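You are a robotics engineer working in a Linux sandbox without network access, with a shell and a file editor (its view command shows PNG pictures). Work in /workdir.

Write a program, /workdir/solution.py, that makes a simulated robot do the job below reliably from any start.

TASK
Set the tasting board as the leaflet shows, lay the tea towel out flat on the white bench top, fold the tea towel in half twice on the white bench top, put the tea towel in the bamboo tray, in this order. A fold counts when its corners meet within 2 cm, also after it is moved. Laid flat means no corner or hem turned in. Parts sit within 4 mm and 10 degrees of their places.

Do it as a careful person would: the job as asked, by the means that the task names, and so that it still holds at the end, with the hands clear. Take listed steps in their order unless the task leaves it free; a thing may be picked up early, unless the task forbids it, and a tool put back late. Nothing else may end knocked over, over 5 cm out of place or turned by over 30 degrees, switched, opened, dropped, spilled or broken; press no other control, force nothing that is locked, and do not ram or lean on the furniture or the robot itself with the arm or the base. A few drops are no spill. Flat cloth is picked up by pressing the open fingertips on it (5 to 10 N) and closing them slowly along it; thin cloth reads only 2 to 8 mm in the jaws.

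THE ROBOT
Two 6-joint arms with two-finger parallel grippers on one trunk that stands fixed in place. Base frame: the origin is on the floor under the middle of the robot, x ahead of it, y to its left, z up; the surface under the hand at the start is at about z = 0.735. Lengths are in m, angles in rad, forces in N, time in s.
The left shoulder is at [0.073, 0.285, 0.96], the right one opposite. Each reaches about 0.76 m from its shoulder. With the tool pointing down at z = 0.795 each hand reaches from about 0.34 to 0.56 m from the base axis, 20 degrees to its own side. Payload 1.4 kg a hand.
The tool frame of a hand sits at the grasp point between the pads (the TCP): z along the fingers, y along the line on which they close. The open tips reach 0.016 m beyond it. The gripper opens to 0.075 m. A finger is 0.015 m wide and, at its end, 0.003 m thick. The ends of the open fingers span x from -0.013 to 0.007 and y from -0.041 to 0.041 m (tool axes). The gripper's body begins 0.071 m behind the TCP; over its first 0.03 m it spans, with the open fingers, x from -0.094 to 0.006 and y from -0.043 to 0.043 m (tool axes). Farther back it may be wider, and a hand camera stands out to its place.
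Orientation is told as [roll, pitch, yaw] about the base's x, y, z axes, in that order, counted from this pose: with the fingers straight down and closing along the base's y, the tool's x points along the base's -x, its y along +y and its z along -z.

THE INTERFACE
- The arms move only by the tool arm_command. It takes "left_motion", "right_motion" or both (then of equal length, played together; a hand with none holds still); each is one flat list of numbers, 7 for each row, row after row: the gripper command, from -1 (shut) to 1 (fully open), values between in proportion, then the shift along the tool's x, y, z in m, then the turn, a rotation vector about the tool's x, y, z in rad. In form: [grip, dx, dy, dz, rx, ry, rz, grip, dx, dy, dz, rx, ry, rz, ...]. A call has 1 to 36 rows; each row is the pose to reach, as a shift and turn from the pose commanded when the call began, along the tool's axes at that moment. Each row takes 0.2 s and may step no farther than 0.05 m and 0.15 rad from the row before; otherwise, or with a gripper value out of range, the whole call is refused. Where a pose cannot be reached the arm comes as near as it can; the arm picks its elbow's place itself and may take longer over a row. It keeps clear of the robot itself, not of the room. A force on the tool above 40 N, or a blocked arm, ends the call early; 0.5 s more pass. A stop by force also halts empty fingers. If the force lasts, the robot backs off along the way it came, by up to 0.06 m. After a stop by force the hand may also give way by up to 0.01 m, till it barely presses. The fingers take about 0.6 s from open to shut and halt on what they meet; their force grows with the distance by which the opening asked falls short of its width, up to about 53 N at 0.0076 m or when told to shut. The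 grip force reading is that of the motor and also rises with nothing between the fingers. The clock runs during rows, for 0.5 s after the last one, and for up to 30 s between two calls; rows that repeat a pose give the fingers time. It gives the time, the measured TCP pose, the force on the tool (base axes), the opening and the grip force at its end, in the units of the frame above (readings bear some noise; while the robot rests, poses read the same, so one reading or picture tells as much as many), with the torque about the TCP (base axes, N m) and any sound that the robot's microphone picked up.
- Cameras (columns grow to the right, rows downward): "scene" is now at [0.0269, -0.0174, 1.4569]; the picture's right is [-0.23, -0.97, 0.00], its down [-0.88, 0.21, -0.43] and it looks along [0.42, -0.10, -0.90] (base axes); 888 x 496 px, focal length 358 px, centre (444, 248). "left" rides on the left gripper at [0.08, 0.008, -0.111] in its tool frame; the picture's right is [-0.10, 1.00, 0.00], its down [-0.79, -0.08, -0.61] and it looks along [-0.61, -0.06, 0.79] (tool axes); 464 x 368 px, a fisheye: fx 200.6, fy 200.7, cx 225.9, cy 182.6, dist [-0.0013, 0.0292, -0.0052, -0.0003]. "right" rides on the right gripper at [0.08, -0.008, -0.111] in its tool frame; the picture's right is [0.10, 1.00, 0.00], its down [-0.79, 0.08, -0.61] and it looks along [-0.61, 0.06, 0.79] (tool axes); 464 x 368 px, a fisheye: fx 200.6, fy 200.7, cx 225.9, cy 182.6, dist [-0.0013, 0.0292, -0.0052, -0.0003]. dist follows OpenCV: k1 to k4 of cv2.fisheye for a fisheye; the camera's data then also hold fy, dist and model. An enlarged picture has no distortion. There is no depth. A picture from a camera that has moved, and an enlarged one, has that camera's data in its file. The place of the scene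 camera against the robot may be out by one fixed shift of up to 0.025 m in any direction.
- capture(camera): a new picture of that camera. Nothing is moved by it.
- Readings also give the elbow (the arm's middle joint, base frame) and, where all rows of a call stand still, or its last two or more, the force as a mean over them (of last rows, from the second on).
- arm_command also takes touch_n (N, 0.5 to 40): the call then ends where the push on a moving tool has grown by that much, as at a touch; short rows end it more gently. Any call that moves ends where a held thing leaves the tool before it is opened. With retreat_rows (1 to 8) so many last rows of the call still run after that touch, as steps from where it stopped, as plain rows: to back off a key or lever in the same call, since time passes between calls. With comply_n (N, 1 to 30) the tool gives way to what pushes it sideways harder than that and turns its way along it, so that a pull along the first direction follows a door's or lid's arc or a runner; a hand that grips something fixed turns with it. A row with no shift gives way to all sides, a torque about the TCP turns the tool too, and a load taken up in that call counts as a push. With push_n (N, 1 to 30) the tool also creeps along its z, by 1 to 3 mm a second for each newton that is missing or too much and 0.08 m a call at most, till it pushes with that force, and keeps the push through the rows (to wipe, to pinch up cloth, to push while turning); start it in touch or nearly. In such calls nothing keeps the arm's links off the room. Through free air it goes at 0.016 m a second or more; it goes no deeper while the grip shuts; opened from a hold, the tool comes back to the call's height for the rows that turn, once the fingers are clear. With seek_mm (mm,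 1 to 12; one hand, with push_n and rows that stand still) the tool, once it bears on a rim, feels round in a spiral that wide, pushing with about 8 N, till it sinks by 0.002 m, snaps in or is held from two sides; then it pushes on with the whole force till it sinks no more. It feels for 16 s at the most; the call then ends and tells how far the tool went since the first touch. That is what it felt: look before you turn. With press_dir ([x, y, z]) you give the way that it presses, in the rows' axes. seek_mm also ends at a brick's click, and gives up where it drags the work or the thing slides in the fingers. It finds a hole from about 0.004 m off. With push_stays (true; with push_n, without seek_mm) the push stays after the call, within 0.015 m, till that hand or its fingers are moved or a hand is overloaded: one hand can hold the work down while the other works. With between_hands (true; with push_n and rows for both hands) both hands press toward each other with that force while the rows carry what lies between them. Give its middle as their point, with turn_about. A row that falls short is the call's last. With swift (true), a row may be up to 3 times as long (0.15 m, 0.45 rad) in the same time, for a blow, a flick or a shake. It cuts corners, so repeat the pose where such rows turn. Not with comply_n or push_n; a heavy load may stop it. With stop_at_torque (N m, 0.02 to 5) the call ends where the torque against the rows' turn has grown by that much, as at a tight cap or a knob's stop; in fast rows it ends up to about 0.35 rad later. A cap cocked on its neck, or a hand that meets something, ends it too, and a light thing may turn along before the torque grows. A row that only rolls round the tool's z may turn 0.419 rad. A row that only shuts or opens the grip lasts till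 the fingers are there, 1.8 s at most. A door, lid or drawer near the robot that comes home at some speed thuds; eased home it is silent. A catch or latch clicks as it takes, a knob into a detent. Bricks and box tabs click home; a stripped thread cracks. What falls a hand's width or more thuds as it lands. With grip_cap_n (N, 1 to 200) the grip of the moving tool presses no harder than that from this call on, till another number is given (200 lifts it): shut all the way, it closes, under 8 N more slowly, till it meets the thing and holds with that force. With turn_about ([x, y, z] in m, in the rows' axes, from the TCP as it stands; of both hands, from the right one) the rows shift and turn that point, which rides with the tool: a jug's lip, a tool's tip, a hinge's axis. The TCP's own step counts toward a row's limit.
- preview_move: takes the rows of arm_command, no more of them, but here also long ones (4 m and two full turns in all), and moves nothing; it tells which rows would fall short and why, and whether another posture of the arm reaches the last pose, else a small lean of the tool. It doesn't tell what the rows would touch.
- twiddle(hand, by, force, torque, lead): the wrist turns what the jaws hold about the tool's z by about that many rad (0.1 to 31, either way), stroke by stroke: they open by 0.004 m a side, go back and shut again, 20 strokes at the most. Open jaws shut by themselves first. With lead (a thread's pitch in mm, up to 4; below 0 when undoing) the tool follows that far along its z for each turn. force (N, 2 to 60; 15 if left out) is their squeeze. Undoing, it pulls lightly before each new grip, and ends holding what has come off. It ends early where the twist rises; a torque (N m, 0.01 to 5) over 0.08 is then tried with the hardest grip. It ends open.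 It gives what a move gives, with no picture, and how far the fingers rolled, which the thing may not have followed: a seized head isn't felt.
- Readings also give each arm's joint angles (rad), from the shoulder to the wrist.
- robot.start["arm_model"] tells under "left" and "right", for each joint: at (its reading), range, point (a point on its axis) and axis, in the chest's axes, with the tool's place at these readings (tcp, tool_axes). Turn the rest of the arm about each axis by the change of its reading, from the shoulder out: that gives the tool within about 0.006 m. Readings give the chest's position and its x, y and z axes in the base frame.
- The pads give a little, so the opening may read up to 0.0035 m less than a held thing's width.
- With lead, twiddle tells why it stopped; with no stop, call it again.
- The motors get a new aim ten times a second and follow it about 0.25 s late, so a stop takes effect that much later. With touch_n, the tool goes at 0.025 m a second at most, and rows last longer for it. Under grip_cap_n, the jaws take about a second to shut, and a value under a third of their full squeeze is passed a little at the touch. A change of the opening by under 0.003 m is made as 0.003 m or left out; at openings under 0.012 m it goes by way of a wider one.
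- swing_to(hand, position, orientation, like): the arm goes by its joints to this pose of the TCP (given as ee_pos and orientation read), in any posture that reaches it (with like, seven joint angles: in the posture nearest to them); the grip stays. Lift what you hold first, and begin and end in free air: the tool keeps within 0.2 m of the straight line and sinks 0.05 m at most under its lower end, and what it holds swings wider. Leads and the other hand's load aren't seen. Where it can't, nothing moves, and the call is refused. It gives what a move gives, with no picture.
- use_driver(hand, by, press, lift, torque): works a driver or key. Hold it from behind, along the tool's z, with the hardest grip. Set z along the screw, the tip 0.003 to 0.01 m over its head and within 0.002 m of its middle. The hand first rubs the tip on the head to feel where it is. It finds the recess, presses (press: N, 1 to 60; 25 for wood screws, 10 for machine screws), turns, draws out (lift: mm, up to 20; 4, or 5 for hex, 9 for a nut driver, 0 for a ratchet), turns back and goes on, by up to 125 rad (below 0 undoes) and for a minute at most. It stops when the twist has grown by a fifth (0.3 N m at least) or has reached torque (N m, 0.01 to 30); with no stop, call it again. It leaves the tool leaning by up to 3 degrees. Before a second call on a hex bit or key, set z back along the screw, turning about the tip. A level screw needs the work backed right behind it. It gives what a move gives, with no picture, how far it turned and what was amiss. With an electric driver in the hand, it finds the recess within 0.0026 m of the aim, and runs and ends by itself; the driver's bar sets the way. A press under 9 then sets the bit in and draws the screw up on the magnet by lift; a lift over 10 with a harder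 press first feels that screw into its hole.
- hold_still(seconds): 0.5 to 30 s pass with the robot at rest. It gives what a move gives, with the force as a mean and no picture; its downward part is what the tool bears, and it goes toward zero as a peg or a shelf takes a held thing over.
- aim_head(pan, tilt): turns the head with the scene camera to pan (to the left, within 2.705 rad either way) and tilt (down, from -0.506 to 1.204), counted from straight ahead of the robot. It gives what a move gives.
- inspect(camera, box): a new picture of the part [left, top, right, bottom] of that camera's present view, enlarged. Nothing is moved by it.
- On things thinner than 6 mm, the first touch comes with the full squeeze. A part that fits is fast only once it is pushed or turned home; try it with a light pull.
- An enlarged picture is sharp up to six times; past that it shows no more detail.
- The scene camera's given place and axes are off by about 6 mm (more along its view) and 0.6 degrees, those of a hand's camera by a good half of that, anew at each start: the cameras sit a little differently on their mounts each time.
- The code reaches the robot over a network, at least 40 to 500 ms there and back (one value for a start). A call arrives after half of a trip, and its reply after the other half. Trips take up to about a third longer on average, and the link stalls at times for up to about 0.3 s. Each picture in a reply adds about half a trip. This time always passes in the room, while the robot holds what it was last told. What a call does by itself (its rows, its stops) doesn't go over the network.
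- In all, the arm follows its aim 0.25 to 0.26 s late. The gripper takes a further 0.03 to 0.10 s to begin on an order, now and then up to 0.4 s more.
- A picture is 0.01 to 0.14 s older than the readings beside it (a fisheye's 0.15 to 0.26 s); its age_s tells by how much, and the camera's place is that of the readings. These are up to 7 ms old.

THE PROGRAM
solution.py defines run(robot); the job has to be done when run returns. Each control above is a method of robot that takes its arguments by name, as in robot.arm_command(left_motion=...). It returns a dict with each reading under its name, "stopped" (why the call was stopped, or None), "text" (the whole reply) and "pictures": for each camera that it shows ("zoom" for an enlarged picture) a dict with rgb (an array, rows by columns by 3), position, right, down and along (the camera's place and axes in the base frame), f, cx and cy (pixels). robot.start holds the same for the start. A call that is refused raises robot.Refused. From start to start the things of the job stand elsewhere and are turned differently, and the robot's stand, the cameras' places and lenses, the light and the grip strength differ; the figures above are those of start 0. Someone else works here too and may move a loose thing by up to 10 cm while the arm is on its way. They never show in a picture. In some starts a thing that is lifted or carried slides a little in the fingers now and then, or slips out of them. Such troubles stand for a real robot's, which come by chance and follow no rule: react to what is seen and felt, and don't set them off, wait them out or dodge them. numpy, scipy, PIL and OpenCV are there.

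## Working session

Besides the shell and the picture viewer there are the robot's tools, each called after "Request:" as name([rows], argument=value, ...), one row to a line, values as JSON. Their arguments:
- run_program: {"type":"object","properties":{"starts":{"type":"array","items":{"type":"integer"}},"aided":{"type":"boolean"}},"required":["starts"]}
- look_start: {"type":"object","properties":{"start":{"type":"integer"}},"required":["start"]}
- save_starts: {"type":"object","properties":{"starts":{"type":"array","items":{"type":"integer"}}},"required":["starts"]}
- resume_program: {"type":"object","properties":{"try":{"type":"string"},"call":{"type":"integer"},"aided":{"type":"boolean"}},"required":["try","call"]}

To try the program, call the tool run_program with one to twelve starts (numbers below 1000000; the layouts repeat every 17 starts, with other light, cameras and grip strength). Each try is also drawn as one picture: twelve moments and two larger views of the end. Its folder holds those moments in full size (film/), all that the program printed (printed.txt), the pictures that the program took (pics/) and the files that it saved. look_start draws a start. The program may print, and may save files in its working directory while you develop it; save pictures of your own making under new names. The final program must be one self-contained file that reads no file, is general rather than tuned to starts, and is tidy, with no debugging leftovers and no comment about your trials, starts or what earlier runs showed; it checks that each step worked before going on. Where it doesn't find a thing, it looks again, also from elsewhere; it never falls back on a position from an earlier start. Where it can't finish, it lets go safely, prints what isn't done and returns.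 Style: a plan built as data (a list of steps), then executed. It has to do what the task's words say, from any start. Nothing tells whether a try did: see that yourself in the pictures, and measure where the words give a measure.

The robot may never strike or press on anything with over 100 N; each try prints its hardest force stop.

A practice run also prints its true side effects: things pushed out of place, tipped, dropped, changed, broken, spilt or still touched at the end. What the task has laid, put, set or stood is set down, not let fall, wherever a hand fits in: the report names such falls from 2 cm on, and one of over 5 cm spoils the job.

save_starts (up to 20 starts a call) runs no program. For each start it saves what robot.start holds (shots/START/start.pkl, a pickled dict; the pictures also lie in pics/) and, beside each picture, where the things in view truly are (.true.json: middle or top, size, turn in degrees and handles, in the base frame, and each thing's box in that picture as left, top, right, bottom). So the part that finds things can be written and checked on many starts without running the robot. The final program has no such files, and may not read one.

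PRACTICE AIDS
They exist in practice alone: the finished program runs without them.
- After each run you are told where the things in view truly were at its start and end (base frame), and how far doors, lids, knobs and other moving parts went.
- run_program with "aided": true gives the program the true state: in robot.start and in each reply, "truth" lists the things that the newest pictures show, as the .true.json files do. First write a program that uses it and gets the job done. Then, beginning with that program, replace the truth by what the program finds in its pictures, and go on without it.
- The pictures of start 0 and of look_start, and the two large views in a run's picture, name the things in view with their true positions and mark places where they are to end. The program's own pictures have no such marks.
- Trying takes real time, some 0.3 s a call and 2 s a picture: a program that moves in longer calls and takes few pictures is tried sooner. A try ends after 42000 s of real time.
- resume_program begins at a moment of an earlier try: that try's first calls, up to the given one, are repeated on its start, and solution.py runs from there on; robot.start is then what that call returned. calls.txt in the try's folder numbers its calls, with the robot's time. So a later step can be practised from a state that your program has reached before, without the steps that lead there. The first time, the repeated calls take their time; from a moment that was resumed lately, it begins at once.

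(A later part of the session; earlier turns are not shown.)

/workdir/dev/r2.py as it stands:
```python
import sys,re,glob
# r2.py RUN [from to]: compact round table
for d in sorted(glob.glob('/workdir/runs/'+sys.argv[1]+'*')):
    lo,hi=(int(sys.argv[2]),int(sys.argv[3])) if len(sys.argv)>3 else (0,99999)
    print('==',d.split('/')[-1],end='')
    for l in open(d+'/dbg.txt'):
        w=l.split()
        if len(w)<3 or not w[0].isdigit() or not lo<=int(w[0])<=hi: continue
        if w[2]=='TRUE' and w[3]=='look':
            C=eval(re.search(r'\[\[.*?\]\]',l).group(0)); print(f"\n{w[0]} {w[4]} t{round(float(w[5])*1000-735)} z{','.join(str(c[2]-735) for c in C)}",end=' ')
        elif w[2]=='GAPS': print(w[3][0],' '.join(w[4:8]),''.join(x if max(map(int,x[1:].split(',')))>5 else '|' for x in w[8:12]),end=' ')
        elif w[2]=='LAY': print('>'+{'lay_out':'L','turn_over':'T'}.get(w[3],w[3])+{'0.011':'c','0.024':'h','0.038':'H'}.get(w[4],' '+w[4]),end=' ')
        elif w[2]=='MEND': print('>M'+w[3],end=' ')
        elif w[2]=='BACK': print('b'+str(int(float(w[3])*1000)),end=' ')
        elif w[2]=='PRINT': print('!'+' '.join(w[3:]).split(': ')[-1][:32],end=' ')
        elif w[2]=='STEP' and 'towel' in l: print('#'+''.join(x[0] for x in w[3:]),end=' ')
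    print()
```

Request:
run_program(starts=[250,251,252,253,254,255,256,257,258,259,260,261], aided=true)

```text
start 250: the program ran to its end; ended at 1181 s after 1019 calls; force stops 0; side effects: none; picture: runs/066_start250/film.png
truly, at the start (base frame, m): tasting board middle [0.466, -0.393, 0.743], turned -95.0 degrees; clay teapot middle [0.318, -0.397, 0.759], turned -105.0 degrees; teapot lid middle [0.228, -0.42, 0.748], turned -41.0 degrees; tasting cup middle [0.294, -0.249, 0.752], turned -87.0 degrees; tasting cup middle [0.256, -0.523, 0.752], turned -70.0 degrees; tasting cup middle [0.333, -0.171, 0.752], turned -93.0 degrees; tea towel middle [0.457, -0.053, 0.75], its own corners [[0.47, 0.049, 0.736], [0.441, -0.038, 0.736], [0.502, -0.148, 0.736], [0.488, 0.008, 0.74]], 28% lying open; white bench top top [0.52, -0.06, 0.735], turned -90.0 degrees; bamboo tray top [0.36, 0.275, 0.739], turned -90.0 degrees; bamboo tray middle [0.36, 0.275, 0.746], turned -90.0 degrees
truly, at the end (base frame, m): tasting board middle [0.466, -0.393, 0.743], turned -95.0 degrees; clay teapot middle [0.318, -0.397, 0.759], turned -105.0 degrees; teapot lid middle [0.228, -0.42, 0.748], turned -41.0 degrees; tasting cup middle [0.294, -0.249, 0.752], turned -87.0 degrees; tasting cup middle [0.256, -0.523, 0.752], turned -70.0 degrees; tasting cup middle [0.333, -0.171, 0.752], turned -93.0 degrees; tea towel middle [0.4, -0.011, 0.739], its own corners [[0.548, 0.13, 0.752], [0.521, -0.139, 0.743], [0.244, -0.141, 0.738], [0.294, 0.121, 0.74]], 89% lying open; white bench top top [0.52, -0.06, 0.735], turned -90.0 degrees; bamboo tray top [0.36, 0.275, 0.739], turned -90.0 degrees
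spread  0.97 [1 3 1 3] n188 t779
fold_on  0.51 [7 8] n251 t990
fold_ag  0.27 [12 13 21] n527 t1972
check_t  0.26 [15 17 21] n681 t2479
board []
time up in lay the towel out flat 6
real 4035 clock 1176.2 calls 1001

start 251: the program ran to its end; ended at 1309 s after 1127 calls; force stops 0; side effects: none; picture: runs/066_start251/film.png
truly, at the start (base frame, m): tasting board middle [0.572, -0.409, 0.743], turned -86.0 degrees; clay teapot middle [0.427, -0.34, 0.759], turned -73.0 degrees; teapot lid middle [0.442, -0.463, 0.748], turned -80.0 degrees; tasting cup middle [0.347, -0.443, 0.752], turned 82.0 degrees; tasting cup middle [0.413, -0.109, 0.752], turned 161.0 degrees; tasting cup middle [0.429, -0.556, 0.752], turned -171.0 degrees; tea towel middle [0.486, -0.088, 0.75], its own corners [[0.458, 0.033, 0.736], [0.443, -0.075, 0.736], [0.553, -0.178, 0.736], [0.517, -0.034, 0.736]], 31% lying open; white bench top top [0.62, -0.06, 0.735], turned -90.0 degrees; bamboo tray top [0.46, 0.275, 0.739], turned -90.0 degrees; bamboo tray middle [0.46, 0.275, 0.746], turned -90.0 degrees; dosing cup middle [0.47, -0.9, 0.754], turned -90.0 degrees
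truly, at the end (base frame, m): tasting board middle [0.572, -0.409, 0.743], turned -86.0 degrees; clay teapot middle [0.427, -0.34, 0.759], turned -73.0 degrees; teapot lid middle [0.442, -0.463, 0.748], turned -80.0 degrees; tasting cup middle [0.347, -0.443, 0.752], turned 82.0 degrees; tasting cup middle [0.526, -0.055, 0.752], turned -167.0 degrees; tasting cup middle [0.429, -0.556, 0.752], turned -171.0 degrees; tea towel middle [0.415, -0.045, 0.737], its own corners [[0.281, -0.189, 0.738], [0.295, 0.103, 0.743], [0.449, 0.095, 0.738], [0.451, -0.199, 0.739]], 76% lying open; white bench top top [0.62, -0.06, 0.735], turned -90.0 degrees; bamboo tray top [0.46, 0.275, 0.739], turned -90.0 degrees
time up in lay the towel out flat 12
real 4161 clock 1306.3 calls 1097

start 252: the program ran to its end; ended at 991 s after 614 calls; force stops 1, the hardest at 47 N; side effects: none; picture: runs/066_start252/film.png
truly, at the start (base frame, m): tasting board middle [0.514, -0.411, 0.743], turned -87.0 degrees; clay teapot middle [0.366, -0.133, 0.759], turned 106.0 degrees; teapot lid middle [0.382, -0.469, 0.748], turned -164.0 degrees; tasting cup middle [0.366, -0.242, 0.752], turned -98.0 degrees; tasting cup middle [0.279, -0.293, 0.752], turned 46.0 degrees; tasting cup middle [0.383, -0.358, 0.752], turned 170.0 degrees; tea towel middle [0.512, -0.002, 0.751], its own corners [[0.503, 0.116, 0.736], [0.467, 0.011, 0.736], [0.57, -0.088, 0.736], [0.57, 0.045, 0.736]], 29% lying open; white bench top top [0.57, -0.01, 0.735], turned -90.0 degrees; bamboo tray top [0.41, 0.325, 0.739], turned -90.0 degrees; bamboo tray middle [0.41, 0.325, 0.746], turned -90.0 degrees; dosing cup middle [0.42, -0.85, 0.754], turned -90.0 degrees; dosing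 cup middle [0.49, -0.86, 0.754], turned -90.0 degrees; dosing cup middle [0.415, -0.92, 0.754], turned -90.0 degrees; dosing cup middle [0.56, -0.86, 0.754], turned -90.0 degrees
truly, at the end (base frame, m): tasting board middle [0.514, -0.411, 0.743], turned -87.0 degrees; clay teapot middle [0.343, -0.194, 0.763], turned 48.0 degrees; teapot lid middle [0.382, -0.469, 0.748], turned -164.0 degrees; tasting cup middle [0.366, -0.245, 0.752], turned -92.0 degrees; tasting cup middle [0.279, -0.293, 0.752], turned 46.0 degrees; tasting cup middle [0.383, -0.358, 0.752], turned 170.0 degrees; tea towel middle [0.422, 0.031, 0.74], its own corners [[0.336, -0.01, 0.738], [0.35, -0.027, 0.737], [0.369, -0.048, 0.74], [0.355, -0.021, 0.738]], 28% lying open; white bench top top [0.57, -0.01, 0.735], turned -90.0 degrees; bamboo tray top [0.41, 0.325, 0.739], turned -90.0 degrees
spread  0.96 [1 1 7 4] n220 t1406
fold_on  0.52 [5 5] n284 t1675
fold_ag  0.28 [27 31 52] n517 t2863
turn the towel to the tray: the corners of the folded towel don't meet
real 3218 clock 983.7 calls 597

start 253: the program ran to its end; ended at 1067 s after 759 calls; force stops 0; side effects: none; picture: runs/066_start253/film.png
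truly, at the start (base frame, m): tasting board middle [0.502, -0.309, 0.743], turned -81.0 degrees; clay teapot middle [0.351, -0.274, 0.759], turned -94.0 degrees; teapot lid middle [0.484, -0.516, 0.748], turned 110.0 degrees; tasting cup middle [0.357, -0.09, 0.752], turned 56.0 degrees; tasting cup middle [0.262, -0.293, 0.752], turned -41.0 degrees; tasting cup middle [0.343, -0.388, 0.752], turned -80.0 degrees; tea towel middle [0.411, 0.036, 0.751], its own corners [[0.429, 0.148, 0.737], [0.376, 0.063, 0.736], [0.457, -0.059, 0.736], [0.489, 0.076, 0.742]], 25% lying open; white bench top top [0.57, -0.01, 0.735], turned -90.0 degrees; bamboo tray top [0.41, 0.325, 0.739], turned -90.0 degrees; bamboo tray middle [0.41, 0.325, 0.746], turned -90.0 degrees
truly, at the end (base frame, m): tasting board middle [0.502, -0.309, 0.743], turned -81.0 degrees; clay teapot middle [0.351, -0.274, 0.759], turned -94.0 degrees; teapot lid middle [0.484, -0.516, 0.748], turned 110.0 degrees; tasting cup middle [0.262, -0.293, 0.752], turned -41.0 degrees; tasting cup middle [0.343, -0.388, 0.752], turned -80.0 degrees; tea towel middle [0.385, 0.007, 0.739], its own corners [[0.456, -0.142, 0.736], [0.457, 0.152, 0.743], [0.447, 0.151, 0.736], [0.444, -0.136, 0.736]], 49% lying open; white bench top top [0.57, -0.01, 0.735], turned -90.0 degrees; bamboo tray top [0.41, 0.325, 0.739], turned -90.0 degrees
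spread  0.96 [1 1 1 1] n409 t2232
fold the towel in half: the right hand's way is out of reach
fold the towel in half: the towel doesn't lie flat
fold_on FAILED 0.48 [ 6 11] n465 t2482
spread  0.98 [1 7 3 1] n682 t3636
fold the towel in half: the right hand's way is out of reach
fold the towel in half: the towel doesn't lie flat
fold_on FAILED 0.49 [12 13] n739 t3904
real 3904 clock 1063.6 calls 739

start 254: the program ran to its end; ended at 1270 s after 774 calls; force stops 0; side effects: none; picture: runs/066_start254/film.png
truly, at the start (base frame, m): tasting board middle [0.452, -0.4, 0.743], turned -78.0 degrees; clay teapot middle [0.449, -0.223, 0.759], turned -156.0 degrees; teapot lid middle [0.289, -0.421, 0.748], turned 96.0 degrees; tasting cup middle [0.29, -0.345, 0.752], turned 76.0 degrees; tasting cup middle [0.331, -0.065, 0.752], turned 4.0 degrees; tasting cup middle [0.312, -0.242, 0.752], turned -174.0 degrees; tea towel middle [0.437, 0.017, 0.75], its own corners [[0.392, 0.132, 0.736], [0.387, 0.024, 0.736], [0.512, -0.058, 0.736], [0.51, 0.089, 0.736]], 34% lying open; white bench top top [0.57, -0.01, 0.735], turned -90.0 degrees; bamboo tray top [0.41, 0.325, 0.739], turned -90.0 degrees; bamboo tray middle [0.41, 0.325, 0.746], turned -90.0 degrees
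truly, at the end (base frame, m): tasting board middle [0.452, -0.4, 0.743], turned -78.0 degrees; clay teapot middle [0.449, -0.223, 0.759], turned -156.0 degrees; teapot lid middle [0.289, -0.421, 0.748], turned 96.0 degrees; tasting cup middle [0.29, -0.345, 0.752], turned 76.0 degrees; tasting cup middle [0.312, -0.242, 0.752], turned -174.0 degrees; tea towel middle [0.49, 0.03, 0.745], its own corners [[0.419, -0.02, 0.736], [0.436, 0.153, 0.75], [0.522, 0.122, 0.736], [0.576, -0.147, 0.739]], 63% lying open; white bench top top [0.57, -0.01, 0.735], turned -90.0 degrees; bamboo tray top [0.41, 0.325, 0.739], turned -90.0 degrees
time up in lay the towel out flat 16
real 4147 clock 1263.5 calls 750

start 255: the program ran to its end; ended at 1285 s after 1048 calls; force stops 0; side effects: none; picture: runs/066_start255/film.png
truly, at the start (base frame, m): tasting board middle [0.426, -0.411, 0.743], turned -80.0 degrees; clay teapot middle [0.303, -0.228, 0.759], turned -94.0 degrees; teapot lid middle [0.256, -0.652, 0.748], turned 47.0 degrees; tasting cup middle [0.224, -0.519, 0.752], turned -142.0 degrees; tasting cup middle [0.268, -0.352, 0.752], turned -75.0 degrees; tasting cup middle [0.375, -0.608, 0.752], turned 158.0 degrees; tea towel middle [0.457, -0.099, 0.75], its own corners [[0.465, 0.023, 0.736], [0.414, -0.08, 0.736], [0.498, -0.199, 0.736], [0.527, -0.047, 0.736]], 32% lying open; white bench top top [0.52, -0.11, 0.735], turned -90.0 degrees; bamboo tray top [0.36, 0.225, 0.739], turned -90.0 degrees; bamboo tray middle [0.36, 0.225, 0.746], turned -90.0 degrees
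truly, at the end (base frame, m): tasting board middle [0.426, -0.411, 0.743], turned -80.0 degrees; clay teapot middle [0.364, -0.289, 0.759], turned -90.0 degrees; teapot lid middle [0.256, -0.652, 0.748], turned 47.0 degrees; tasting cup middle [0.224, -0.519, 0.752], turned -142.0 degrees; tasting cup middle [0.268, -0.352, 0.752], turned -75.0 degrees; tasting cup middle [0.375, -0.608, 0.752], turned 158.0 degrees; tea towel middle [0.496, 0.146, 0.755], its own corners [[0.501, 0.26, 0.736], [0.378, 0.166, 0.743], [0.547, 0.143, 0.736], [0.509, 0.085, 0.749]], 33% lying open; white bench top top [0.52, -0.11, 0.735], turned -90.0 degrees; bamboo tray top [0.36, 0.225, 0.739], turned -90.0 degrees
spread  0.96 [4 7 1 2] n285 t990
fold the towel in half: the right hand's way is out of reach
fold the towel in half: the towel doesn't lie flat
fold_on FAILED 0.47 [12 19] n361 t1260
spread  0.97 [4 1 1 1] n470 t1727
fold the towel in half: the right hand's way is out of reach
fold the towel in half: the towel doesn't lie flat
fold_on FAILED 0.49 [26 28] n542 t1988
time up in lay the towel out flat 8
real 4069 clock 1281.8 calls 1024

start 256: the program ran to its end; ended at 1072 s after 966 calls; force stops 0; side effects: none; picture: runs/066_start256/film.png
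truly, at the start (base frame, m): tasting board middle [0.475, -0.364, 0.743], turned -85.0 degrees; clay teapot middle [0.29, -0.153, 0.759], turned 73.0 degrees; teapot lid middle [0.228, -0.459, 0.748], turned -110.0 degrees; tasting cup middle [0.267, -0.269, 0.752], turned -102.0 degrees; tasting cup middle [0.339, -0.586, 0.752], turned 37.0 degrees; tasting cup middle [0.316, -0.412, 0.752], turned 160.0 degrees; tea towel middle [0.433, -0.137, 0.75], its own corners [[0.47, -0.029, 0.736], [0.407, -0.106, 0.736], [0.47, -0.221, 0.736], [0.481, -0.086, 0.736]], 33% lying open; white bench top top [0.52, -0.11, 0.735], turned -90.0 degrees; bamboo tray top [0.36, 0.225, 0.739], turned -90.0 degrees; bamboo tray middle [0.36, 0.225, 0.746], turned -90.0 degrees
truly, at the end (base frame, m): tasting board middle [0.475, -0.364, 0.743], turned -85.0 degrees; clay teapot middle [0.331, -0.345, 0.759], turned -4.0 degrees; teapot lid middle [0.228, -0.459, 0.748], turned -110.0 degrees; tasting cup middle [0.259, -0.269, 0.752], turned -112.0 degrees; tasting cup middle [0.339, -0.586, 0.752], turned 37.0 degrees; tasting cup middle [0.316, -0.412, 0.752], turned 160.0 degrees; tea towel middle [0.37, 0.205, 0.744], its own corners [[0.435, 0.131, 0.747], [0.436, 0.132, 0.751], [0.452, 0.159, 0.74], [0.44, 0.142, 0.74]], 28% lying open; white bench top top [0.52, -0.11, 0.735], turned -90.0 degrees; bamboo tray top [0.359, 0.234, 0.739], turned -92.0 degrees
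spread  0.95 [1 1 2 2] n481 t1869
fold_on  0.51 [ 5 10] n544 t2107
fold_ag  0.26 [14 16 17] n786 t2979
check_t  0.28 [21 33 33] n923 t3487
board []
real 3496 clock 1066.8 calls 933

start 257: the program ran to its end; ended at 1058 s after 725 calls; force stops 0; side effects: none; picture: runs/066_start257/film.png
truly, at the start (base frame, m): tasting board middle [0.577, -0.36, 0.743], turned -93.0 degrees; clay teapot middle [0.409, -0.286, 0.759], turned -109.0 degrees; teapot lid middle [0.44, -0.147, 0.748], turned -139.0 degrees; tasting cup middle [0.323, -0.537, 0.752], turned 159.0 degrees; tasting cup middle [0.362, -0.068, 0.752], turned 98.0 degrees; tasting cup middle [0.331, -0.423, 0.752], turned 111.0 degrees; tea towel middle [0.494, 0.008, 0.749], its own corners [[0.49, 0.129, 0.736], [0.442, 0.027, 0.736], [0.551, -0.079, 0.736], [0.539, 0.075, 0.736]], 31% lying open; white bench top top [0.62, -0.01, 0.735], turned -90.0 degrees; bamboo tray top [0.46, 0.325, 0.739], turned -90.0 degrees; bamboo tray middle [0.46, 0.325, 0.746], turned -90.0 degrees; dosing cup middle [0.47, -0.85, 0.754], turned -90.0 degrees; dosing cup middle [0.54, -0.86, 0.754], turned -90.0 degrees
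truly, at the end (base frame, m): tasting board middle [0.577, -0.36, 0.743], turned -93.0 degrees; clay teapot middle [0.409, -0.286, 0.759], turned -109.0 degrees; teapot lid middle [0.427, -0.162, 0.748], turned -147.0 degrees; tasting cup middle [0.323, -0.537, 0.752], turned 159.0 degrees; tasting cup middle [0.309, -0.124, 0.755], turned -19.0 degrees; tasting cup middle [0.331, -0.423, 0.752], turned 111.0 degrees; tea towel middle [0.42, 0.035, 0.739], its own corners [[0.485, -0.11, 0.737], [0.486, 0.174, 0.74], [0.48, 0.181, 0.736], [0.452, -0.101, 0.736]], 49% lying open; white bench top top [0.62, -0.01, 0.735], turned -90.0 degrees; bamboo tray top [0.46, 0.325, 0.739], turned -90.0 degrees
spread  0.96 [4 6 2 5] n383 t2228
fold the towel in half: the right hand's way is out of reach
fold the towel in half: the towel doesn't lie flat
fold_on FAILED 0.46 [ 9 21] n447 t2491
spread  0.96 [4 5 4 9] n647 t3468
fold the towel in half: the right hand's way is out of reach
fold the towel in half: the towel doesn't lie flat
fold_on FAILED 0.49 [10 34] n706 t3723
real 3723 clock 1053.8 calls 706

start 258: the program ran to its end; ended at 1171 s after 873 calls; force stops 0; side effects: none; picture: runs/066_start258/film.png
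truly, at the start (base frame, m): tasting board middle [0.556, -0.256, 0.743], turned -97.0 degrees; clay teapot middle [0.399, -0.103, 0.759], turned -90.0 degrees; teapot lid middle [0.383, -0.39, 0.748], turned -79.0 degrees; tasting cup middle [0.397, -0.281, 0.752], turned -70.0 degrees; tasting cup middle [0.313, -0.231, 0.752], turned -104.0 degrees; tasting cup middle [0.338, -0.504, 0.752], turned 117.0 degrees; tea towel middle [0.555, 0.071, 0.749], its own corners [[0.573, 0.199, 0.736], [0.509, 0.095, 0.736], [0.577, -0.025, 0.736], [0.617, 0.094, 0.736]], 35% lying open; white bench top top [0.62, 0.04, 0.735], turned -90.0 degrees; bamboo tray top [0.46, 0.375, 0.739], turned -90.0 degrees; dosing cup middle [0.47, -0.8, 0.754], turned -90.0 degrees; dosing cup middle [0.54, -0.81, 0.754], turned -90.0 degrees; dosing cup middle [0.465, -0.87, 0.754], turned -90.0 degrees; dosing cup middle [0.61, -0.81, 0.754], turned -90.0 degrees
truly, at the end (base frame, m): tasting board middle [0.556, -0.256, 0.743], turned -97.0 degrees; clay teapot middle [0.379, -0.164, 0.763], turned -128.0 degrees; teapot lid middle [0.383, -0.39, 0.748], turned -79.0 degrees; tasting cup middle [0.397, -0.281, 0.752], turned -70.0 degrees; tasting cup middle [0.313, -0.231, 0.752], turned -104.0 degrees; tasting cup middle [0.338, -0.504, 0.752], turned 117.0 degrees; tea towel middle [0.447, 0.058, 0.74], its own corners [[0.337, 0.207, 0.742], [0.476, 0.157, 0.738], [0.443, -0.084, 0.741], [0.331, -0.079, 0.74]], 67% lying open; white bench top top [0.62, 0.04, 0.735], turned -90.0 degrees; bamboo tray top [0.46, 0.375, 0.739], turned -90.0 degrees
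time up in lay the towel out flat 19
real 4167 clock 1168.5 calls 839

start 259: the program ran to its end; ended at 1217 s after 902 calls; force stops 0; side effects: none; picture: runs/066_start259/film.png
truly, at the start (base frame, m): tasting board middle [0.51, -0.305, 0.743], turned -103.0 degrees; clay teapot middle [0.367, -0.268, 0.759], turned -95.0 degrees; teapot lid middle [0.352, -0.449, 0.748], turned -165.0 degrees; tasting cup middle [0.278, -0.165, 0.752], turned 171.0 degrees; tasting cup middle [0.276, -0.255, 0.752], turned -40.0 degrees; tasting cup middle [0.267, -0.462, 0.752], turned -27.0 degrees; tea towel middle [0.461, -0.006, 0.75], its own corners [[0.495, 0.115, 0.736], [0.422, 0.025, 0.736], [0.474, -0.104, 0.736], [0.529, 0.009, 0.736]], 31% lying open; white bench top top [0.57, -0.01, 0.735], turned -90.0 degrees; bamboo tray top [0.41, 0.325, 0.739], turned -90.0 degrees; bamboo tray middle [0.41, 0.325, 0.746], turned -90.0 degrees
truly, at the end (base frame, m): tasting board middle [0.51, -0.305, 0.743], turned -103.0 degrees; clay teapot middle [0.367, -0.268, 0.759], turned -95.0 degrees; teapot lid middle [0.352, -0.449, 0.748], turned -165.0 degrees; tasting cup middle [0.278, -0.165, 0.752], turned 171.0 degrees; tasting cup middle [0.276, -0.255, 0.752], turned -40.0 degrees; tasting cup middle [0.267, -0.462, 0.752], turned -27.0 degrees; tea towel middle [0.486, 0.017, 0.739], its own corners [[0.548, 0.153, 0.736], [0.542, -0.119, 0.736], [0.529, -0.126, 0.737], [0.556, 0.141, 0.736]], 48% lying open; white bench top top [0.57, -0.01, 0.735], turned -90.0 degrees; bamboo tray top [0.41, 0.325, 0.739], turned -90.0 degrees
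spread  0.97 [2 5 1 1] n126 t560
fold the towel in half: the right hand's way is out of reach
fold the towel in half: the towel doesn't lie flat
fold_on FAILED 0.43 [29 55] n189 t853
spread  0.97 [2 4 2 1] n473 t2111
fold the towel in half: the right hand's way is out of reach
fold the towel in half: the towel doesn't lie flat
fold_on FAILED 0.5 [ 5 19] n541 t2362
time up in lay the towel out flat 8
real 4137 clock 1212.9 calls 882

start 260: the program ran to its end; ended at 1224 s after 839 calls; force stops 0; side effects: none; picture: runs/066_start260/film.png
truly, at the start (base frame, m): tasting board middle [0.454, -0.219, 0.743], turned -92.0 degrees; clay teapot middle [0.318, -0.077, 0.759], turned 92.0 degrees; teapot lid middle [0.326, -0.301, 0.748], turned -109.0 degrees; tasting cup middle [0.21, -0.14, 0.752], turned -38.0 degrees; tasting cup middle [0.381, -0.417, 0.752], turned 83.0 degrees; tasting cup middle [0.228, -0.303, 0.752], turned -11.0 degrees; tea towel middle [0.467, 0.081, 0.751], its own corners [[0.465, 0.196, 0.736], [0.42, 0.104, 0.736], [0.512, -0.022, 0.736], [0.537, 0.136, 0.736]], 30% lying open; white bench top top [0.52, 0.09, 0.735], turned -90.0 degrees; bamboo tray top [0.36, 0.425, 0.739], turned -90.0 degrees; bamboo tray middle [0.36, 0.425, 0.746], turned -90.0 degrees; dosing cup middle [0.37, -0.75, 0.754], turned -90.0 degrees; dosing cup middle [0.44, -0.76, 0.754], turned -90.0 degrees; dosing cup middle [0.365, -0.82, 0.754], turned -90.0 degrees; dosing cup middle [0.51, -0.76, 0.754], turned -90.0 degrees
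truly, at the end (base frame, m): tasting board middle [0.454, -0.219, 0.743], turned -92.0 degrees; clay teapot middle [0.318, -0.077, 0.759], turned 92.0 degrees; teapot lid middle [0.326, -0.301, 0.748], turned -109.0 degrees; tasting cup middle [0.21, -0.14, 0.752], turned -38.0 degrees; tasting cup middle [0.381, -0.417, 0.752], turned 83.0 degrees; tasting cup middle [0.228, -0.303, 0.752], turned -11.0 degrees; tea towel middle [0.388, 0.137, 0.738], its own corners [[0.512, -0.028, 0.739], [0.24, 0.026, 0.737], [0.261, 0.297, 0.743], [0.534, 0.25, 0.744]], 94% lying open; white bench top top [0.52, 0.09, 0.735], turned -90.0 degrees; bamboo tray top [0.36, 0.425, 0.739], turned -90.0 degrees; bamboo tray middle [0.36, 0.425, 0.746], turned -90.0 degrees; dosing cup middle [0.37, -0.75, 0.754], turned -90.0 degrees
time up in lay the towel out flat 15
real 4094 clock 1218.7 calls 808

start 261: the program ran to its end; ended at 1219 s after 931 calls; force stops 1, the hardest at 42 N; side effects: none; picture: runs/066_start261/film.png
truly, at the start (base frame, m): tasting board middle [0.563, -0.323, 0.743], turned -97.0 degrees; clay teapot middle [0.423, -0.266, 0.759], turned -94.0 degrees; teapot lid middle [0.359, -0.389, 0.748], turned -101.0 degrees; tasting cup middle [0.399, -0.083, 0.752], turned -21.0 degrees; tasting cup middle [0.474, -0.497, 0.752], turned 151.0 degrees; tasting cup middle [0.323, -0.502, 0.752], turned -160.0 degrees; tea towel middle [0.54, -0.087, 0.751], its own corners [[0.554, 0.031, 0.736], [0.495, -0.063, 0.736], [0.579, -0.19, 0.736], [0.593, -0.04, 0.736]], 31% lying open; white bench top top [0.62, -0.06, 0.735], turned -90.0 degrees; bamboo tray top [0.46, 0.275, 0.739], turned -90.0 degrees; bamboo tray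 middle [0.46, 0.275, 0.746], turned -90.0 degrees
truly, at the end (base frame, m): tasting board middle [0.563, -0.323, 0.743], turned -97.0 degrees; clay teapot middle [0.423, -0.266, 0.759], turned -94.0 degrees; teapot lid middle [0.359, -0.389, 0.748], turned -101.0 degrees; tasting cup middle [0.393, -0.049, 0.755], turned -64.0 degrees; tasting cup middle [0.474, -0.497, 0.752], turned 151.0 degrees; tasting cup middle [0.323, -0.502, 0.752], turned -160.0 degrees; tea towel middle [0.442, -0.014, 0.743], its own corners [[0.587, 0.13, 0.738], [0.298, 0.101, 0.741], [0.291, -0.124, 0.736], [0.574, -0.161, 0.737]], 87% lying open; white bench top top [0.62, -0.06, 0.735], turned -90.0 degrees; bamboo tray top [0.46, 0.275, 0.739], turned -90.0 degrees
time up in lay the towel out flat 15
real 4081 clock 1216.0 calls 901
```

```bash
cd /workdir/dev; python3 r2.py 066 | cut -c1-170
```

```text
== 066_start250#lttof 
39 0.28 t52 z1,1,1,5 >Lc 
87 0.46 t40 z1,1,1,1 >Lc 
135 0.8 t32 z1,2,9,1 F 80/10 22/11 4/3 15/9 |16,10,8|8,0,0||14,41,68 >Lc 
178 0.97 t9 z1,3,1,3 F 5/2 2/4 0/1 4/4 |||| !spread 0.97 [1 3 1 3] n188 t779 #fttih 
203 0.97 t9 z1,3,1,3 
251 0.51 t11 z2,1,1,8 !fold_on 0.51 [7 8] n251 t990 
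266 0.51 t11 z2,1,1,8 !press_c 0.51 [6 8] n291 t1076 
307 0.51 t9 z2,1,1,8 !iron_co 0.5 [5 5] n380 t1383 #tttl 
395 0.5 t12 z2,1,1,1 
422 0.51 t11 z2,1,1,2 
450 0.5 t11 z2,1,1,2 !turn_le 0.5 [4 5] n450 t1570 #fttiha 
465 0.5 t11 z2,1,1,2 
527 0.27 t25 z1,3,3,3 !fold_ag 0.27 [12 13 21] n527 t19 
542 0.27 t25 z1,3,3,3 !iron_co 0.27 [15 17 26] n578 t21 #tttttt 
595 0.27 t25 z1,3,3,3 
622 0.27 t24 z1,3,3,4 !turn_to 0.27 [14 17 25] n622 t22 #pttitt 
637 0.27 t24 z1,3,3,4 !put_in_ 0.26 [15 17 21] n666 t24 #cttitt 
681 0.26 t32 z5,10,11,12 !check_t 0.26 [15 17 21] n681 t24 !board [] #lttof 
708 0.26 t32 z5,10,11,12 >shake True 
743 0.33 t54 z1,1,1,3 >Lc 
810 0.37 t34 z1,1,1,1 >Lc 
856 0.41 t31 z1,14,1,1 >Lc 
911 0.4 t30 z1,3,12,12 >Lc 
955 0.4 t33 z1,1,5,7 >Lc 
1001 0.89 t25 z17,8,3,5 !time up in lay the towel out fla 
== 066_start251#lttof 
34 0.31 t53 z1,1,1,1 >Lc !the fingers didn't get a good ho 
75 0.33 t48 z3,1,1,1 >Lc 
121 0.27 t52 z1,1,12,3 >Lc 
165 0.74 t52 z1,1,1,4 >Lc 
205 0.59 t59 z9,18,2,3 >Lc 
246 0.83 t50 z1,1,1,4 F 15/4 53/7 24/6 6/10 |12,20,40|18,18,15|| >Th 
287 0.76 t26 z8,13,3,5 T 4/4 39/4 58/1 8/10 ||54,60,57|| >M3 
336 0.75 t26 z7,9,3,5 T 4/4 38/4 59/1 9/8 ||54,59,57|| >Lh 
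407 0.85 t49 z1,1,11,1 F 0/2 40/8 28/9 1/9 |2,13,20|21,29,20|8,1,0| >M8 
418 0.85 t49 z1,1,11,1 F 0/2 40/8 28/9 1/9 |2,13,20|21,29,21|8,1,0| >M7 
429 0.85 t49 z1,1,11,1 F 0/2 40/8 27/9 2/9 |2,13,20|21,29,20|8,1,0| >M6 
456 0.83 t50 z1,2,9,3 F 0/3 35/6 24/8 3/9 |5,15,14|27,33,25|| >M9 
467 0.83 t50 z1,2,9,3 F 0/2 26/6 42/9 3/8 ||31,35,18|19,10,2|6,3,0 >M10 
494 0.82 t50 z1,2,9,3 >Lc 
536 0.73 t37 z1,15,1,2 >Lc 
582 0.93 t40 z1,11,8,4 F 0/2 7/6 28/8 5/8 ||9,11,6|12,2,0| >M2 
632 0.91 t39 z1,11,9,4 F 0/2 7/6 37/11 6/8 ||9,15,8|15,4,0| >M8 
643 0.91 t39 z1,11,9,4 F 0/1 7/6 37/10 7/8 ||9,15,8|15,4,0| >M10 
670 0.91 t39 z1,11,8,4 F 0/1 9/6 28/11 6/8 ||14,19,13|7,0,0| >M7 
681 0.91 t39 z1,11,8,4 F 0/1 9/6 28/11 6/8 ||14,19,13|8,0,0| >M9 
692 0.91 t39 z1,11,8,4 F 0/1 9/6 28/11 6/8 ||14,19,13|8,0,0| >Th 
738 0.84 t12 z4,12,1,5 T 2/2 41/2 36/1 5/4 ||42,42,41|| >Lh 
809 0.9 t38 z1,1,1,3 F 0/2 7/4 18/10 16/4 ||13,2,0|9,3,0|15,16,4 >M14 
838 0.86 t37 z1,1,2,3 F 22/3 13/4 9/9 16/6 |0,6,13|||19,28,26 >M15 
867 0.86 t38 z1,1,2,3 F 20/2 12/4 10/9 16/7 |0,6,14|||22,31,24 >M13 
896 0.88 t37 z1,1,1,3 F 19/1 8/5 10/9 10/4 |0,5,11|||14,23,20 >M15 
926 0.88 t37 z1,1,2,3 F 16/2 7/5 9/8 13/5 |0,5,10|||17,26,19 >M13 
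955 0.89 t37 z1,1,1,3 F 0/3 23/5 17/9 2/3 |1,8,11|19,13,10||1,8,2 >M7 
966 0.89 t37 z1,1,1,3 F 0/3 23/5 17/10 2/3 |1,8,11|19,14,10||1,8,2 >M8 
977 0.89 t37 z1,1,1,3 F 0/3 23/5 17/10 2/3 |1,8,11|19,13,10||1,8,2 >M2 
1026 0.88 t37 z1,1,1,3 F 0/3 25/4 19/5 2/2 |2,11,15|19,17,14||1,8,2 >M6 
1053 0.88 t37 z2,1,1,2 F 18/3 3/4 7/3 16/2 |1,2,6|||19,27,21 >Th 
1097 0.76 t15 z3,8,3,4 !time up in lay the towel out fla 
== 066_start252#lttof 
30 0.29 t49 z1,1,1,1 >Lc !the force on the tool passed its 
73 0.34 t52 z12,1,1,3 >Lc 
120 0.42 t32 z1,1,1,1 >Lc !the left hand's way is out of re 
167 0.51 t51 z11,1,2,6 >Lc 
210 0.96 t14 z1,1,7,4 F 8/3 5/3 3/3 3/2 |||| !spread 0.96 [1 1 7 4] n220 t1406 #fttih 
231 0.96 t14 z1,1,7,4 
284 0.52 t15 z3,10,6,2 !fold_on 0.52 [5 5] n284 t1675 
294 0.52 t15 z3,10,6,2 !press_c 0.51 [4 5] n317 t1765 
328 0.51 t15 z3,10,6,2 !iron_co 0.51 [4 8] n405 t2231 #tttl 
416 0.51 t17 z3,1,1,1 
439 0.51 t17 z3,2,3,1 !turn_le 0.51 [5 6] n439 t2355 #fttiha 
449 0.51 t17 z3,2,3,1 
517 0.28 t23 z1,3,4,7 !fold_ag 0.28 [27 31 52] n517 t28 
527 0.28 t23 z1,3,4,7 !iron_co 0.28 [28 30 50] n563 t31 #tttttt 
574 0.28 t23 z3,2,5,3 
597 0.28 t22 z3,2,5,3 !the corners of the folded towel  !turn_to FAILED 0.28 [28 30 50] n 
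== 066_start253#lttof 
26 0.25 t51 z2,1,1,7 >Lc !the fingers didn't get a good ho 
62 0.25 t46 z10,1,1,6 >Lc 
104 0.32 t46 z25,1,1,2 >Lc 
151 0.64 t42 z35,1,34,1 >Lc 
193 0.8 t47 z1,1,47,2 F 23/4 3/3 47/3 66/25 |11,4,1|2,23,38|2,1,10|29,8,1 >Lc 
233 0.86 t16 z3,1,8,2 F 7/6 8/8 40/6 7/2 ||10,26,38|| >M9 
240 0.86 t16 z3,1,8,2 F 7/6 8/8 41/5 7/2 ||10,26,38|| >M8 
247 0.86 t16 z3,1,8,2 F 7/6 8/8 40/6 7/2 ||10,26,38|| >Th 
301 0.81 t15 z3,1,12,7 T 4/5 42/1 42/1 2/5 ||45,46,44||0,6,2 >Lh 
357 0.83 t25 z1,2,1,1 F 71/1 3/6 0/3 27/6 ||||37,56,65 >Lc 
399 0.96 t15 z1,1,1,1 F 0/1 3/5 13/4 0/4 ||||3,8,2 !spread 0.96 [1 1 1 1] n409 t2232 #fttih 
417 0.96 t15 z1,1,1,1 !the right hand's way is out of r 
465 0.48 t28 z1,1,2,1 !the towel doesn't lie flat !fold_on FAILED 0.48 [ 6 11] n465 #lttof 
472 0.48 t28 z1,1,2,1 >Lc 
511 0.47 t29 z1,13,1,1 >Lc !the fingers didn't get a good ho 
556 0.47 t28 z10,7,1,1 >Lc 
595 0.46 t42 z3,6,7,1 >Lc 
637 0.73 t30 z7,10,30,8 >Lc 
672 0.98 t10 z1,7,3,1 F 6/2 0/3 0/1 3/3 |||| !spread 0.98 [1 7 3 1] n682 t3636 #fttih 
690 0.98 t10 z1,7,3,1 !the right hand's way is out of r 
739 0.49 t20 z1,8,1,1 !the towel doesn't lie flat !fold_on FAILED 0.49 [12 13] n739 
== 066_start254#lttof 
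30 0.34 t48 z1,1,1,1 >Lc 
75 0.44 t40 z17,1,6,1 >Lc 
119 0.7 t41 z1,1,8,1 >Lc 
163 0.78 t40 z9,1,1,2 >Lc !the fingers didn't get a good ho 
198 0.8 t40 z1,1,1,2 F 23/16 20/4 65/7 33/16 ||28,45,49|17,13,13| >Lc 
241 0.68 t23 z2,1,7,5 >Lc !the fingers didn't get a good ho 
277 0.68 t21 z4,1,7,2 >Lc 
318 0.74 t51 z1,1,3,1 >Lc 
356 0.81 t51 z1,1,1,2 F 18/7 39/3 38/10 25/23 |15,28,17|32,24,23|8,0,1| >M7 
365 0.81 t51 z1,1,1,2 F 18/7 39/3 38/13 25/23 |15,28,17|32,24,23|8,0,1| >M5 
390 0.83 t51 z1,1,1,2 F 7/3 51/4 36/13 28/23 |6,16,12|42,30,25|| >Th !the fingers didn't get a good ho 
425 0.8 t50 z1,1,1,2 F 10/3 62/6 35/13 27/16 |12,20,10|49,33,24|| >Lc !the fingers didn't get a good ho 
458 0.81 t50 z1,1,1,2 F 18/4 53/4 39/14 27/22 |11,21,14|44,31,24|6,0,1| >Th 
502 0.74 t51 z13,2,5,1 T 19/6 71/5 45/3 7/6 |10,20,10|66,59,51||0,0,7 >Lh 
545 0.86 t51 z6,14,9,1 F 0/2 12/0 45/12 12/5 ||16,16,24|20,20,21|3,6,1 >M9 
554 0.86 t51 z6,14,9,1 F 0/2 12/1 45/12 12/5 ||16,16,24|20,20,21|3,6,1 >M12 
581 0.83 t51 z6,14,10,1 F 4/4 20/1 61/14 2/4 ||27,26,28|34,24,15| >Lc 
625 0.58 t51 z1,14,1,3 >Lc 
670 0.8 t51 z1,15,17,9 F 39/6 0/2 15/14 75/8 |14,13,3||1,0,14|64,32,28 >Lc 
711 0.72 t51 z1,15,13,4 >Lc 
750 0.63 t51 z1,15,1,4 !time up in lay the towel out fla 
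== 066_start255#lttof 
32 0.32 t44 z1,1,1,1 >Lc 
79 0.56 t23 z1,3,2,1 >Lc 
121 0.85 t24 z2,1,1,1 F 74/11 3/3 2/3 12/5 |8,0,0|||16,32,45 >Lc 
162 0.96 t14 z4,7,1,1 F 13/10 0/3 2/3 8/6 |||| >M0 
216 0.96 t14 z4,7,1,1 F 9/7 1/3 3/2 8/6 |||| >M2 
275 0.96 t14 z4,7,1,2 F 9/7 1/3 2/3 8/6 |||| !spread 0.96 [4 7 1 2] n285 t990 #fttih 
297 0.96 t14 z4,7,1,2 !the right hand's way is out of r 
361 0.47 t28 z1,1,4,4 !the towel doesn't lie flat !fold_on FAILED 0.47 [12 19] n361 #lttof 
372 0.47 t28 z1,1,4,4 >Lc 
417 0.48 t24 z2,1,1,10 >Lc 
460 0.97 t13 z4,1,1,1 F 11/5 3/5 2/5 2/3 |||| !spread 0.97 [4 1 1 1] n470 t1727 #fttih 
482 0.97 t13 z4,1,1,1 !the right hand's way is out of r 
542 0.49 t17 z1,4,1,1 !the towel doesn't lie flat !fold_on FAILED 0.49 [26 28] n542 #lttof 
553 0.49 t17 z1,4,1,1 >Lc 
605 0.49 t22 z1,8,1,1 >Lc 
648 0.46 t43 z1,1,1,1 >Lc 
694 0.53 t28 z1,11,5,3 >Lc 
737 0.62 t32 z1,11,6,12 >Lc 
780 0.64 t31 z1,10,3,12 >Lc 
824 0.91 t19 z1,10,4,11 F 14/13 0/2 16/4 20/11 ||0,3,6|12,5,2| >M10 
851 0.92 t20 z1,17,3,11 F 12/14 1/1 8/5 22/10 |||12,4,1| >M0 
862 0.92 t20 z1,17,3,11 F 12/14 2/1 8/5 22/10 |||12,4,1| >M3 
935 0.93 t17 z1,17,3,11 F 11/13 0/2 10/6 10/5 |||15,6,1| >Th 
978 0.84 t16 z4,1,1,13 T 1/2 37/1 33/1 5/6 ||40,41,38|| >Lh 
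1024 0.33 t53 z1,8,1,14 !time up in lay the towel out fla 
== 066_start256#lttof 
32 0.33 t47 z1,1,1,1 >shake False 
62 0.49 t46 z1,1,1,3 >Lc 
106 0.67 t22 z1,1,1,2 >Lc 
169 0.34 t46 z13,1,1,1 >Lc 
214 0.54 t25 z1,19,11,1 >Lc 
257 0.92 t27 z2,17,1,27 F 0/1 9/2 2/1 29/21 |0,0,7|17,13,4|| >M7 
268 0.92 t27 z2,17,1,27 F 0/1 9/2 2/1 29/21 |0,0,7|17,13,4|| >M8 
279 0.92 t27 z2,17,1,27 F 0/1 9/2 2/1 29/22 |0,0,7|17,13,4|| >M3 
329 0.92 t17 z1,17,1,2 F 1/1 8/2 3/2 7/2 |0,0,7|17,12,4|| >Th 
374 0.83 t12 z5,1,12,4 T 3/5 45/5 38/4 2/2 ||46,45,43|| >Lh 
420 0.94 t16 z1,1,2,2 F 4/5 3/4 8/5 18/2 ||||17,17,3 >M13 
431 0.94 t16 z1,1,2,2 F 4/5 3/4 8/5 18/2 ||||17,17,3 >M14 
460 0.95 t14 z1,1,2,2 F 4/5 3/4 7/6 15/2 ||||13,7,0 >M13 
471 0.95 t14 z1,1,2,2 F 4/5 3/4 7/6 15/2 ||||13,7,0 !spread 0.95 [1 1 2 2] n481 t1869 #fttih 
493 0.95 t14 z1,1,2,2 
544 0.51 t12 z1,3,4,5 !fold_on 0.51 [ 5 10] n544 t2107 
555 0.51 t12 z1,3,4,5 !press_c 0.51 [ 5 10] n578 t2185 
590 0.51 t12 z1,3,4,5 !iron_co 0.5 [7 8] n663 t2559 #tttl 
675 0.5 t12 z1,2,4,5 
699 0.5 t13 z1,2,3,5 
723 0.51 t12 z1,2,3,5 !turn_le 0.51 [5 6] n723 t2711 #fttiha 
734 0.51 t12 z1,2,3,5 
786 0.26 t15 z3,6,7,1 !fold_ag 0.26 [14 16 17] n786 t29 
797 0.26 t15 z3,6,7,1 !iron_co 0.26 [13 13 15] n835 t32 #tttttt 
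847 0.26 t14 z5,6,6,1 
871 0.27 t14 z3,4,5,1 !turn_to 0.27 [12 13 14] n871 t33 #pttitt 
882 0.27 t14 z3,4,5,1 !put_in_ 0.28 [21 33 33] n911 t34 #cttitt 
923 0.28 t35 z12,16,5,5 !check_t 0.28 [21 33 33] n923 t34 !board [] 
== 066_start257#lttof 
30 0.31 t43 z1,1,1,1 >Lc 
69 0.3 t49 z1,1,1,2 >Lc 
105 0.79 t38 z5,1,1,1 F 70/27 13/13 50/12 1/3 |24,12,3|1,20,36||3,24,36 >Lc 
144 0.55 t43 z1,1,1,1 >Lc 
187 0.6 t23 z4,4,1,1 >Lc 
229 0.6 t29 z1,1,1,1 >Lc 
283 0.62 t38 z1,6,1,3 >Lc 
326 0.94 t20 z5,1,1,4 F 4/3 3/1 29/17 20/8 ||||6,0,0 >M2 
373 0.96 t17 z4,6,2,5 F 2/3 4/1 3/2 17/8 |||| !spread 0.96 [4 6 2 5] n383 t2228 #fttih 
394 0.96 t17 z4,6,2,5 !the right hand's way is out of r 
447 0.46 t32 z1,8,1,1 !the towel doesn't lie flat !fold_on FAILED 0.46 [ 9 21] n447 #lttof 
457 0.46 t32 z1,8,1,1 >Lc 
499 0.49 t35 z2,5,1,1 >Lc 
547 0.52 t23 z3,1,1,1 >Lc 
589 0.97 t16 z4,5,3,16 F 20/13 3/4 0/1 4/4 |||| >M0 
637 0.96 t11 z4,5,4,9 F 16/5 4/4 0/1 4/5 |||| !spread 0.96 [4 5 4 9] n647 t3468 #fttih 
657 0.96 t11 z4,5,4,9 !the right hand's way is out of r 
706 0.49 t29 z2,5,1,1 !the towel doesn't lie flat !fold_on FAILED 0.49 [10 34] n706 
== 066_start258#lttof 
30 0.35 t48 z1,1,1,1 >Lc 
69 0.41 t36 z1,1,9,1 >Lc 
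112 0.57 t28 z1,1,1,1 >Lc 
151 0.72 t26 z1,1,1,1 >Lc 
193 0.83 t18 z4,1,1,1 F 26/7 85/30 2/2 19/11 |17,12,35|35,2,0||5,0,14 >Lc !the right hand's way is out of r 
247 0.26 t36 z10,3,1,1 >Lc 
291 0.54 t31 z29,14,1,3 >Lc 
349 0.68 t26 z11,9,10,3 >Lc 
391 0.67 t27 z1,3,1,6 >Lc 
431 0.68 t33 z12,4,1,4 >Lc !the fingers didn't get a good ho 
470 0.7 t35 z12,4,1,4 >Lc 
512 0.8 t28 z4,5,1,4 F 2/3 79/23 52/11 6/5 |0,6,39|27,27,37|| >Lc 
550 0.61 t29 z9,3,1,2 >Lc 
595 0.84 t21 z1,6,1,4 F 31/5 74/16 3/6 3/4 |2,0,35|34,8,0||2,24,30 >Lc 
638 0.83 t17 z1,5,8,6 F 45/9 62/5 6/6 2/4 |6,2,32|34,2,0||2,22,32 >Lc 
676 0.72 t31 z7,5,11,1 >Lc 
723 0.79 t30 z9,4,4,10 F 5/4 36/7 79/27 21/0 |0,0,19|8,7,32|27,28,24| >Lc !the right hand's way is out of r 
767 0.77 t32 z12,2,1,1 >Lc !the fingers didn't get a good ho 
801 0.82 t26 z6,6,1,1 F 40/14 20/4 7/7 53/22 |2,1,7||0,2,8|36,38,27 >Th 
839 0.67 t27 z7,3,6,5 !time up in lay the towel out fla 
== 066_start259#lttof 
31 0.31 t50 z1,1,1,1 >Lc 
73 0.67 t27 z1,1,1,1 >Lc 
116 0.97 t12 z2,5,1,1 F 7/6 5/4 3/1 4/6 |||| !spread 0.97 [2 5 1 1] n126 t560 #fttih 
137 0.97 t12 z2,5,1,1 !the right hand's way is out of r 
189 0.43 t33 z1,1,2,1 !the towel doesn't lie flat !fold_on FAILED 0.43 [29 55] n189 #lttof 
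199 0.43 t33 z1,1,2,1 >Lc 
257 0.52 t33 z1,3,1,2 >Lc 
314 0.54 t34 z1,1,26,1 >Lc 
357 0.68 t26 z1,4,9,1 >Lc 
408 0.96 t21 z2,4,1,1 F 2/2 17/17 10/4 7/5 |||| >M1 
463 0.97 t15 z2,4,2,1 F 1/2 9/8 9/3 7/5 |||| !spread 0.97 [2 4 2 1] n473 t2111 #fttih 
484 0.97 t15 z2,4,2,1 !the right hand's way is out of r 
541 0.5 t17 z1,1,3,1 !the towel doesn't lie flat !fold_on FAILED 0.5 [ 5 19] n541  #lttof 
551 0.5 t17 z1,1,3,1 >Lc 
594 0.5 t16 z1,1,1,1 >Lc !the fingers didn't get a good ho 
633 0.49 t16 z1,1,3,3 >Lc 
675 0.48 t19 z1,1,1,1 >Lc !the fingers didn't get a good ho 
713 0.49 t21 z1,1,1,1 >Lc 
755 0.45 t26 z1,1,1,2 >Lc 
797 0.49 t25 z1,1,1,2 >Lc 
839 0.5 t24 z2,1,2,2 >Lc 
882 0.48 t26 z1,1,2,1 !time up in lay the towel out fla 
== 066_start260#lttof 
32 0.3 t48 z1,1,1,1 >Lc 
75 0.37 t50 z15,3,1,1 >Lc !the right hand's way is out of r 
113 0.38 t50 z15,2,1,1 >Lc 
153 0.3 t45 z1,17,1,1 >Lc 
194 0.67 t32 z1,1,26,1 >Lc 
234 0.57 t37 z1,1,1,1 >Lc 
275 0.71 t28 z1,1,1,1 >Lc 
316 0.77 t33 z1,1,4,2 >Lc 
357 0.83 t20 z1,1,1,6 F 23/5 67/21 21/7 48/23 |0,1,14|43,25,14|| >Lc 
397 0.86 t20 z6,2,1,9 F 35/4 37/30 5/11 51/29 ||||14,32,32 >Th 
444 0.55 t30 z3,30,9,3 >Lc 
491 0.49 t32 z1,30,2,4 >Lc 
535 0.46 t33 z9,30,3,1 >Lc 
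578 0.77 t28 z4,28,4,23 >Lc !the fingers didn't get a good ho 
615 0.78 t28 z2,28,4,7 >Lc 
658 0.95 t28 z4,28,9,9 F 36/27 2/3 11/13 3/3 ||||3,3,9 >M0 
708 0.95 t13 z4,2,8,9 F 19/4 2/2 11/14 4/4 ||||3,2,9 >M2 
758 0.94 t12 z4,2,8,8 F 19/4 2/2 15/10 4/4 ||||3,2,9 >M2 
808 0.94 t13 z4,2,8,9 !time up in lay the towel out fla 
== 066_start261#lttof 
30 0.31 t46 z1,1,1,1 >Lc 
74 0.44 t49 z9,1,2,14 >Lc 
114 0.62 t40 z1,1,1,28 >Lc 
161 0.47 t32 z1,32,1,18 >Lc 
219 0.68 t38 z12,1,9,16 >Lc !the fingers don't hold the towel 
269 0.74 t35 z11,1,1,9 >Lc !the fingers didn't get a good ho 
303 0.72 t35 z11,1,1,7 >Lc !the fingers didn't get a good ho 
339 0.72 t34 z11,1,1,5 >Lc !the fingers didn't get a good ho 
373 0.71 t34 z11,1,1,6 >Lc 
410 0.86 t38 z10,1,1,1 F 29/10 0/1 61/11 7/8 |14,10,2|0,4,12|33,2,0|0,6,15 >Lc !the force on the tool passed its 
454 0.74 t39 z9,1,1,1 >Lc 
492 0.78 t50 z10,3,1,1 >Lc 
544 0.85 t51 z1,3,1,1 F 45/7 26/15 36/28 0/3 |11,17,12|6,0,0||6,25,32 >M15 
553 0.85 t51 z1,3,1,1 F 45/7 26/15 36/28 0/3 |11,17,12|6,0,0||6,25,32 >M14 
580 0.84 t51 z1,3,1,1 F 43/6 28/14 36/28 1/3 |15,20,13|7,0,1||6,23,31 >M5 
605 0.86 t51 z1,3,1,1 F 50/7 11/11 36/28 15/6 |4,8,0||0,0,6|9,27,38 >M2 
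653 0.85 t51 z1,1,1,1 F 49/7 13/11 42/29 13/6 |7,11,2|||8,27,37 >M1 
662 0.85 t51 z1,1,1,1 F 49/7 13/12 42/28 13/6 |7,11,2|||9,27,37 >Th 
702 0.69 t52 z5,20,10,5 T 30/20 51/2 76/4 15/9 |11,6,2|70,71,74||0,0,6 >M0 
759 0.66 t52 z5,20,17,5 T 43/26 71/1 75/4 14/9 |19,10,4|77,74,74||0,0,8 >M3 
807 0.69 t53 z5,3,13,6 T 38/25 56/2 79/4 22/11 |11,8,3|68,68,76|8,0,4|1,0,9 >Lh 
864 0.79 t31 z2,5,7,10 >Lc 
901 0.87 t51 z3,6,1,2 !time up in lay the towel out fla 
```

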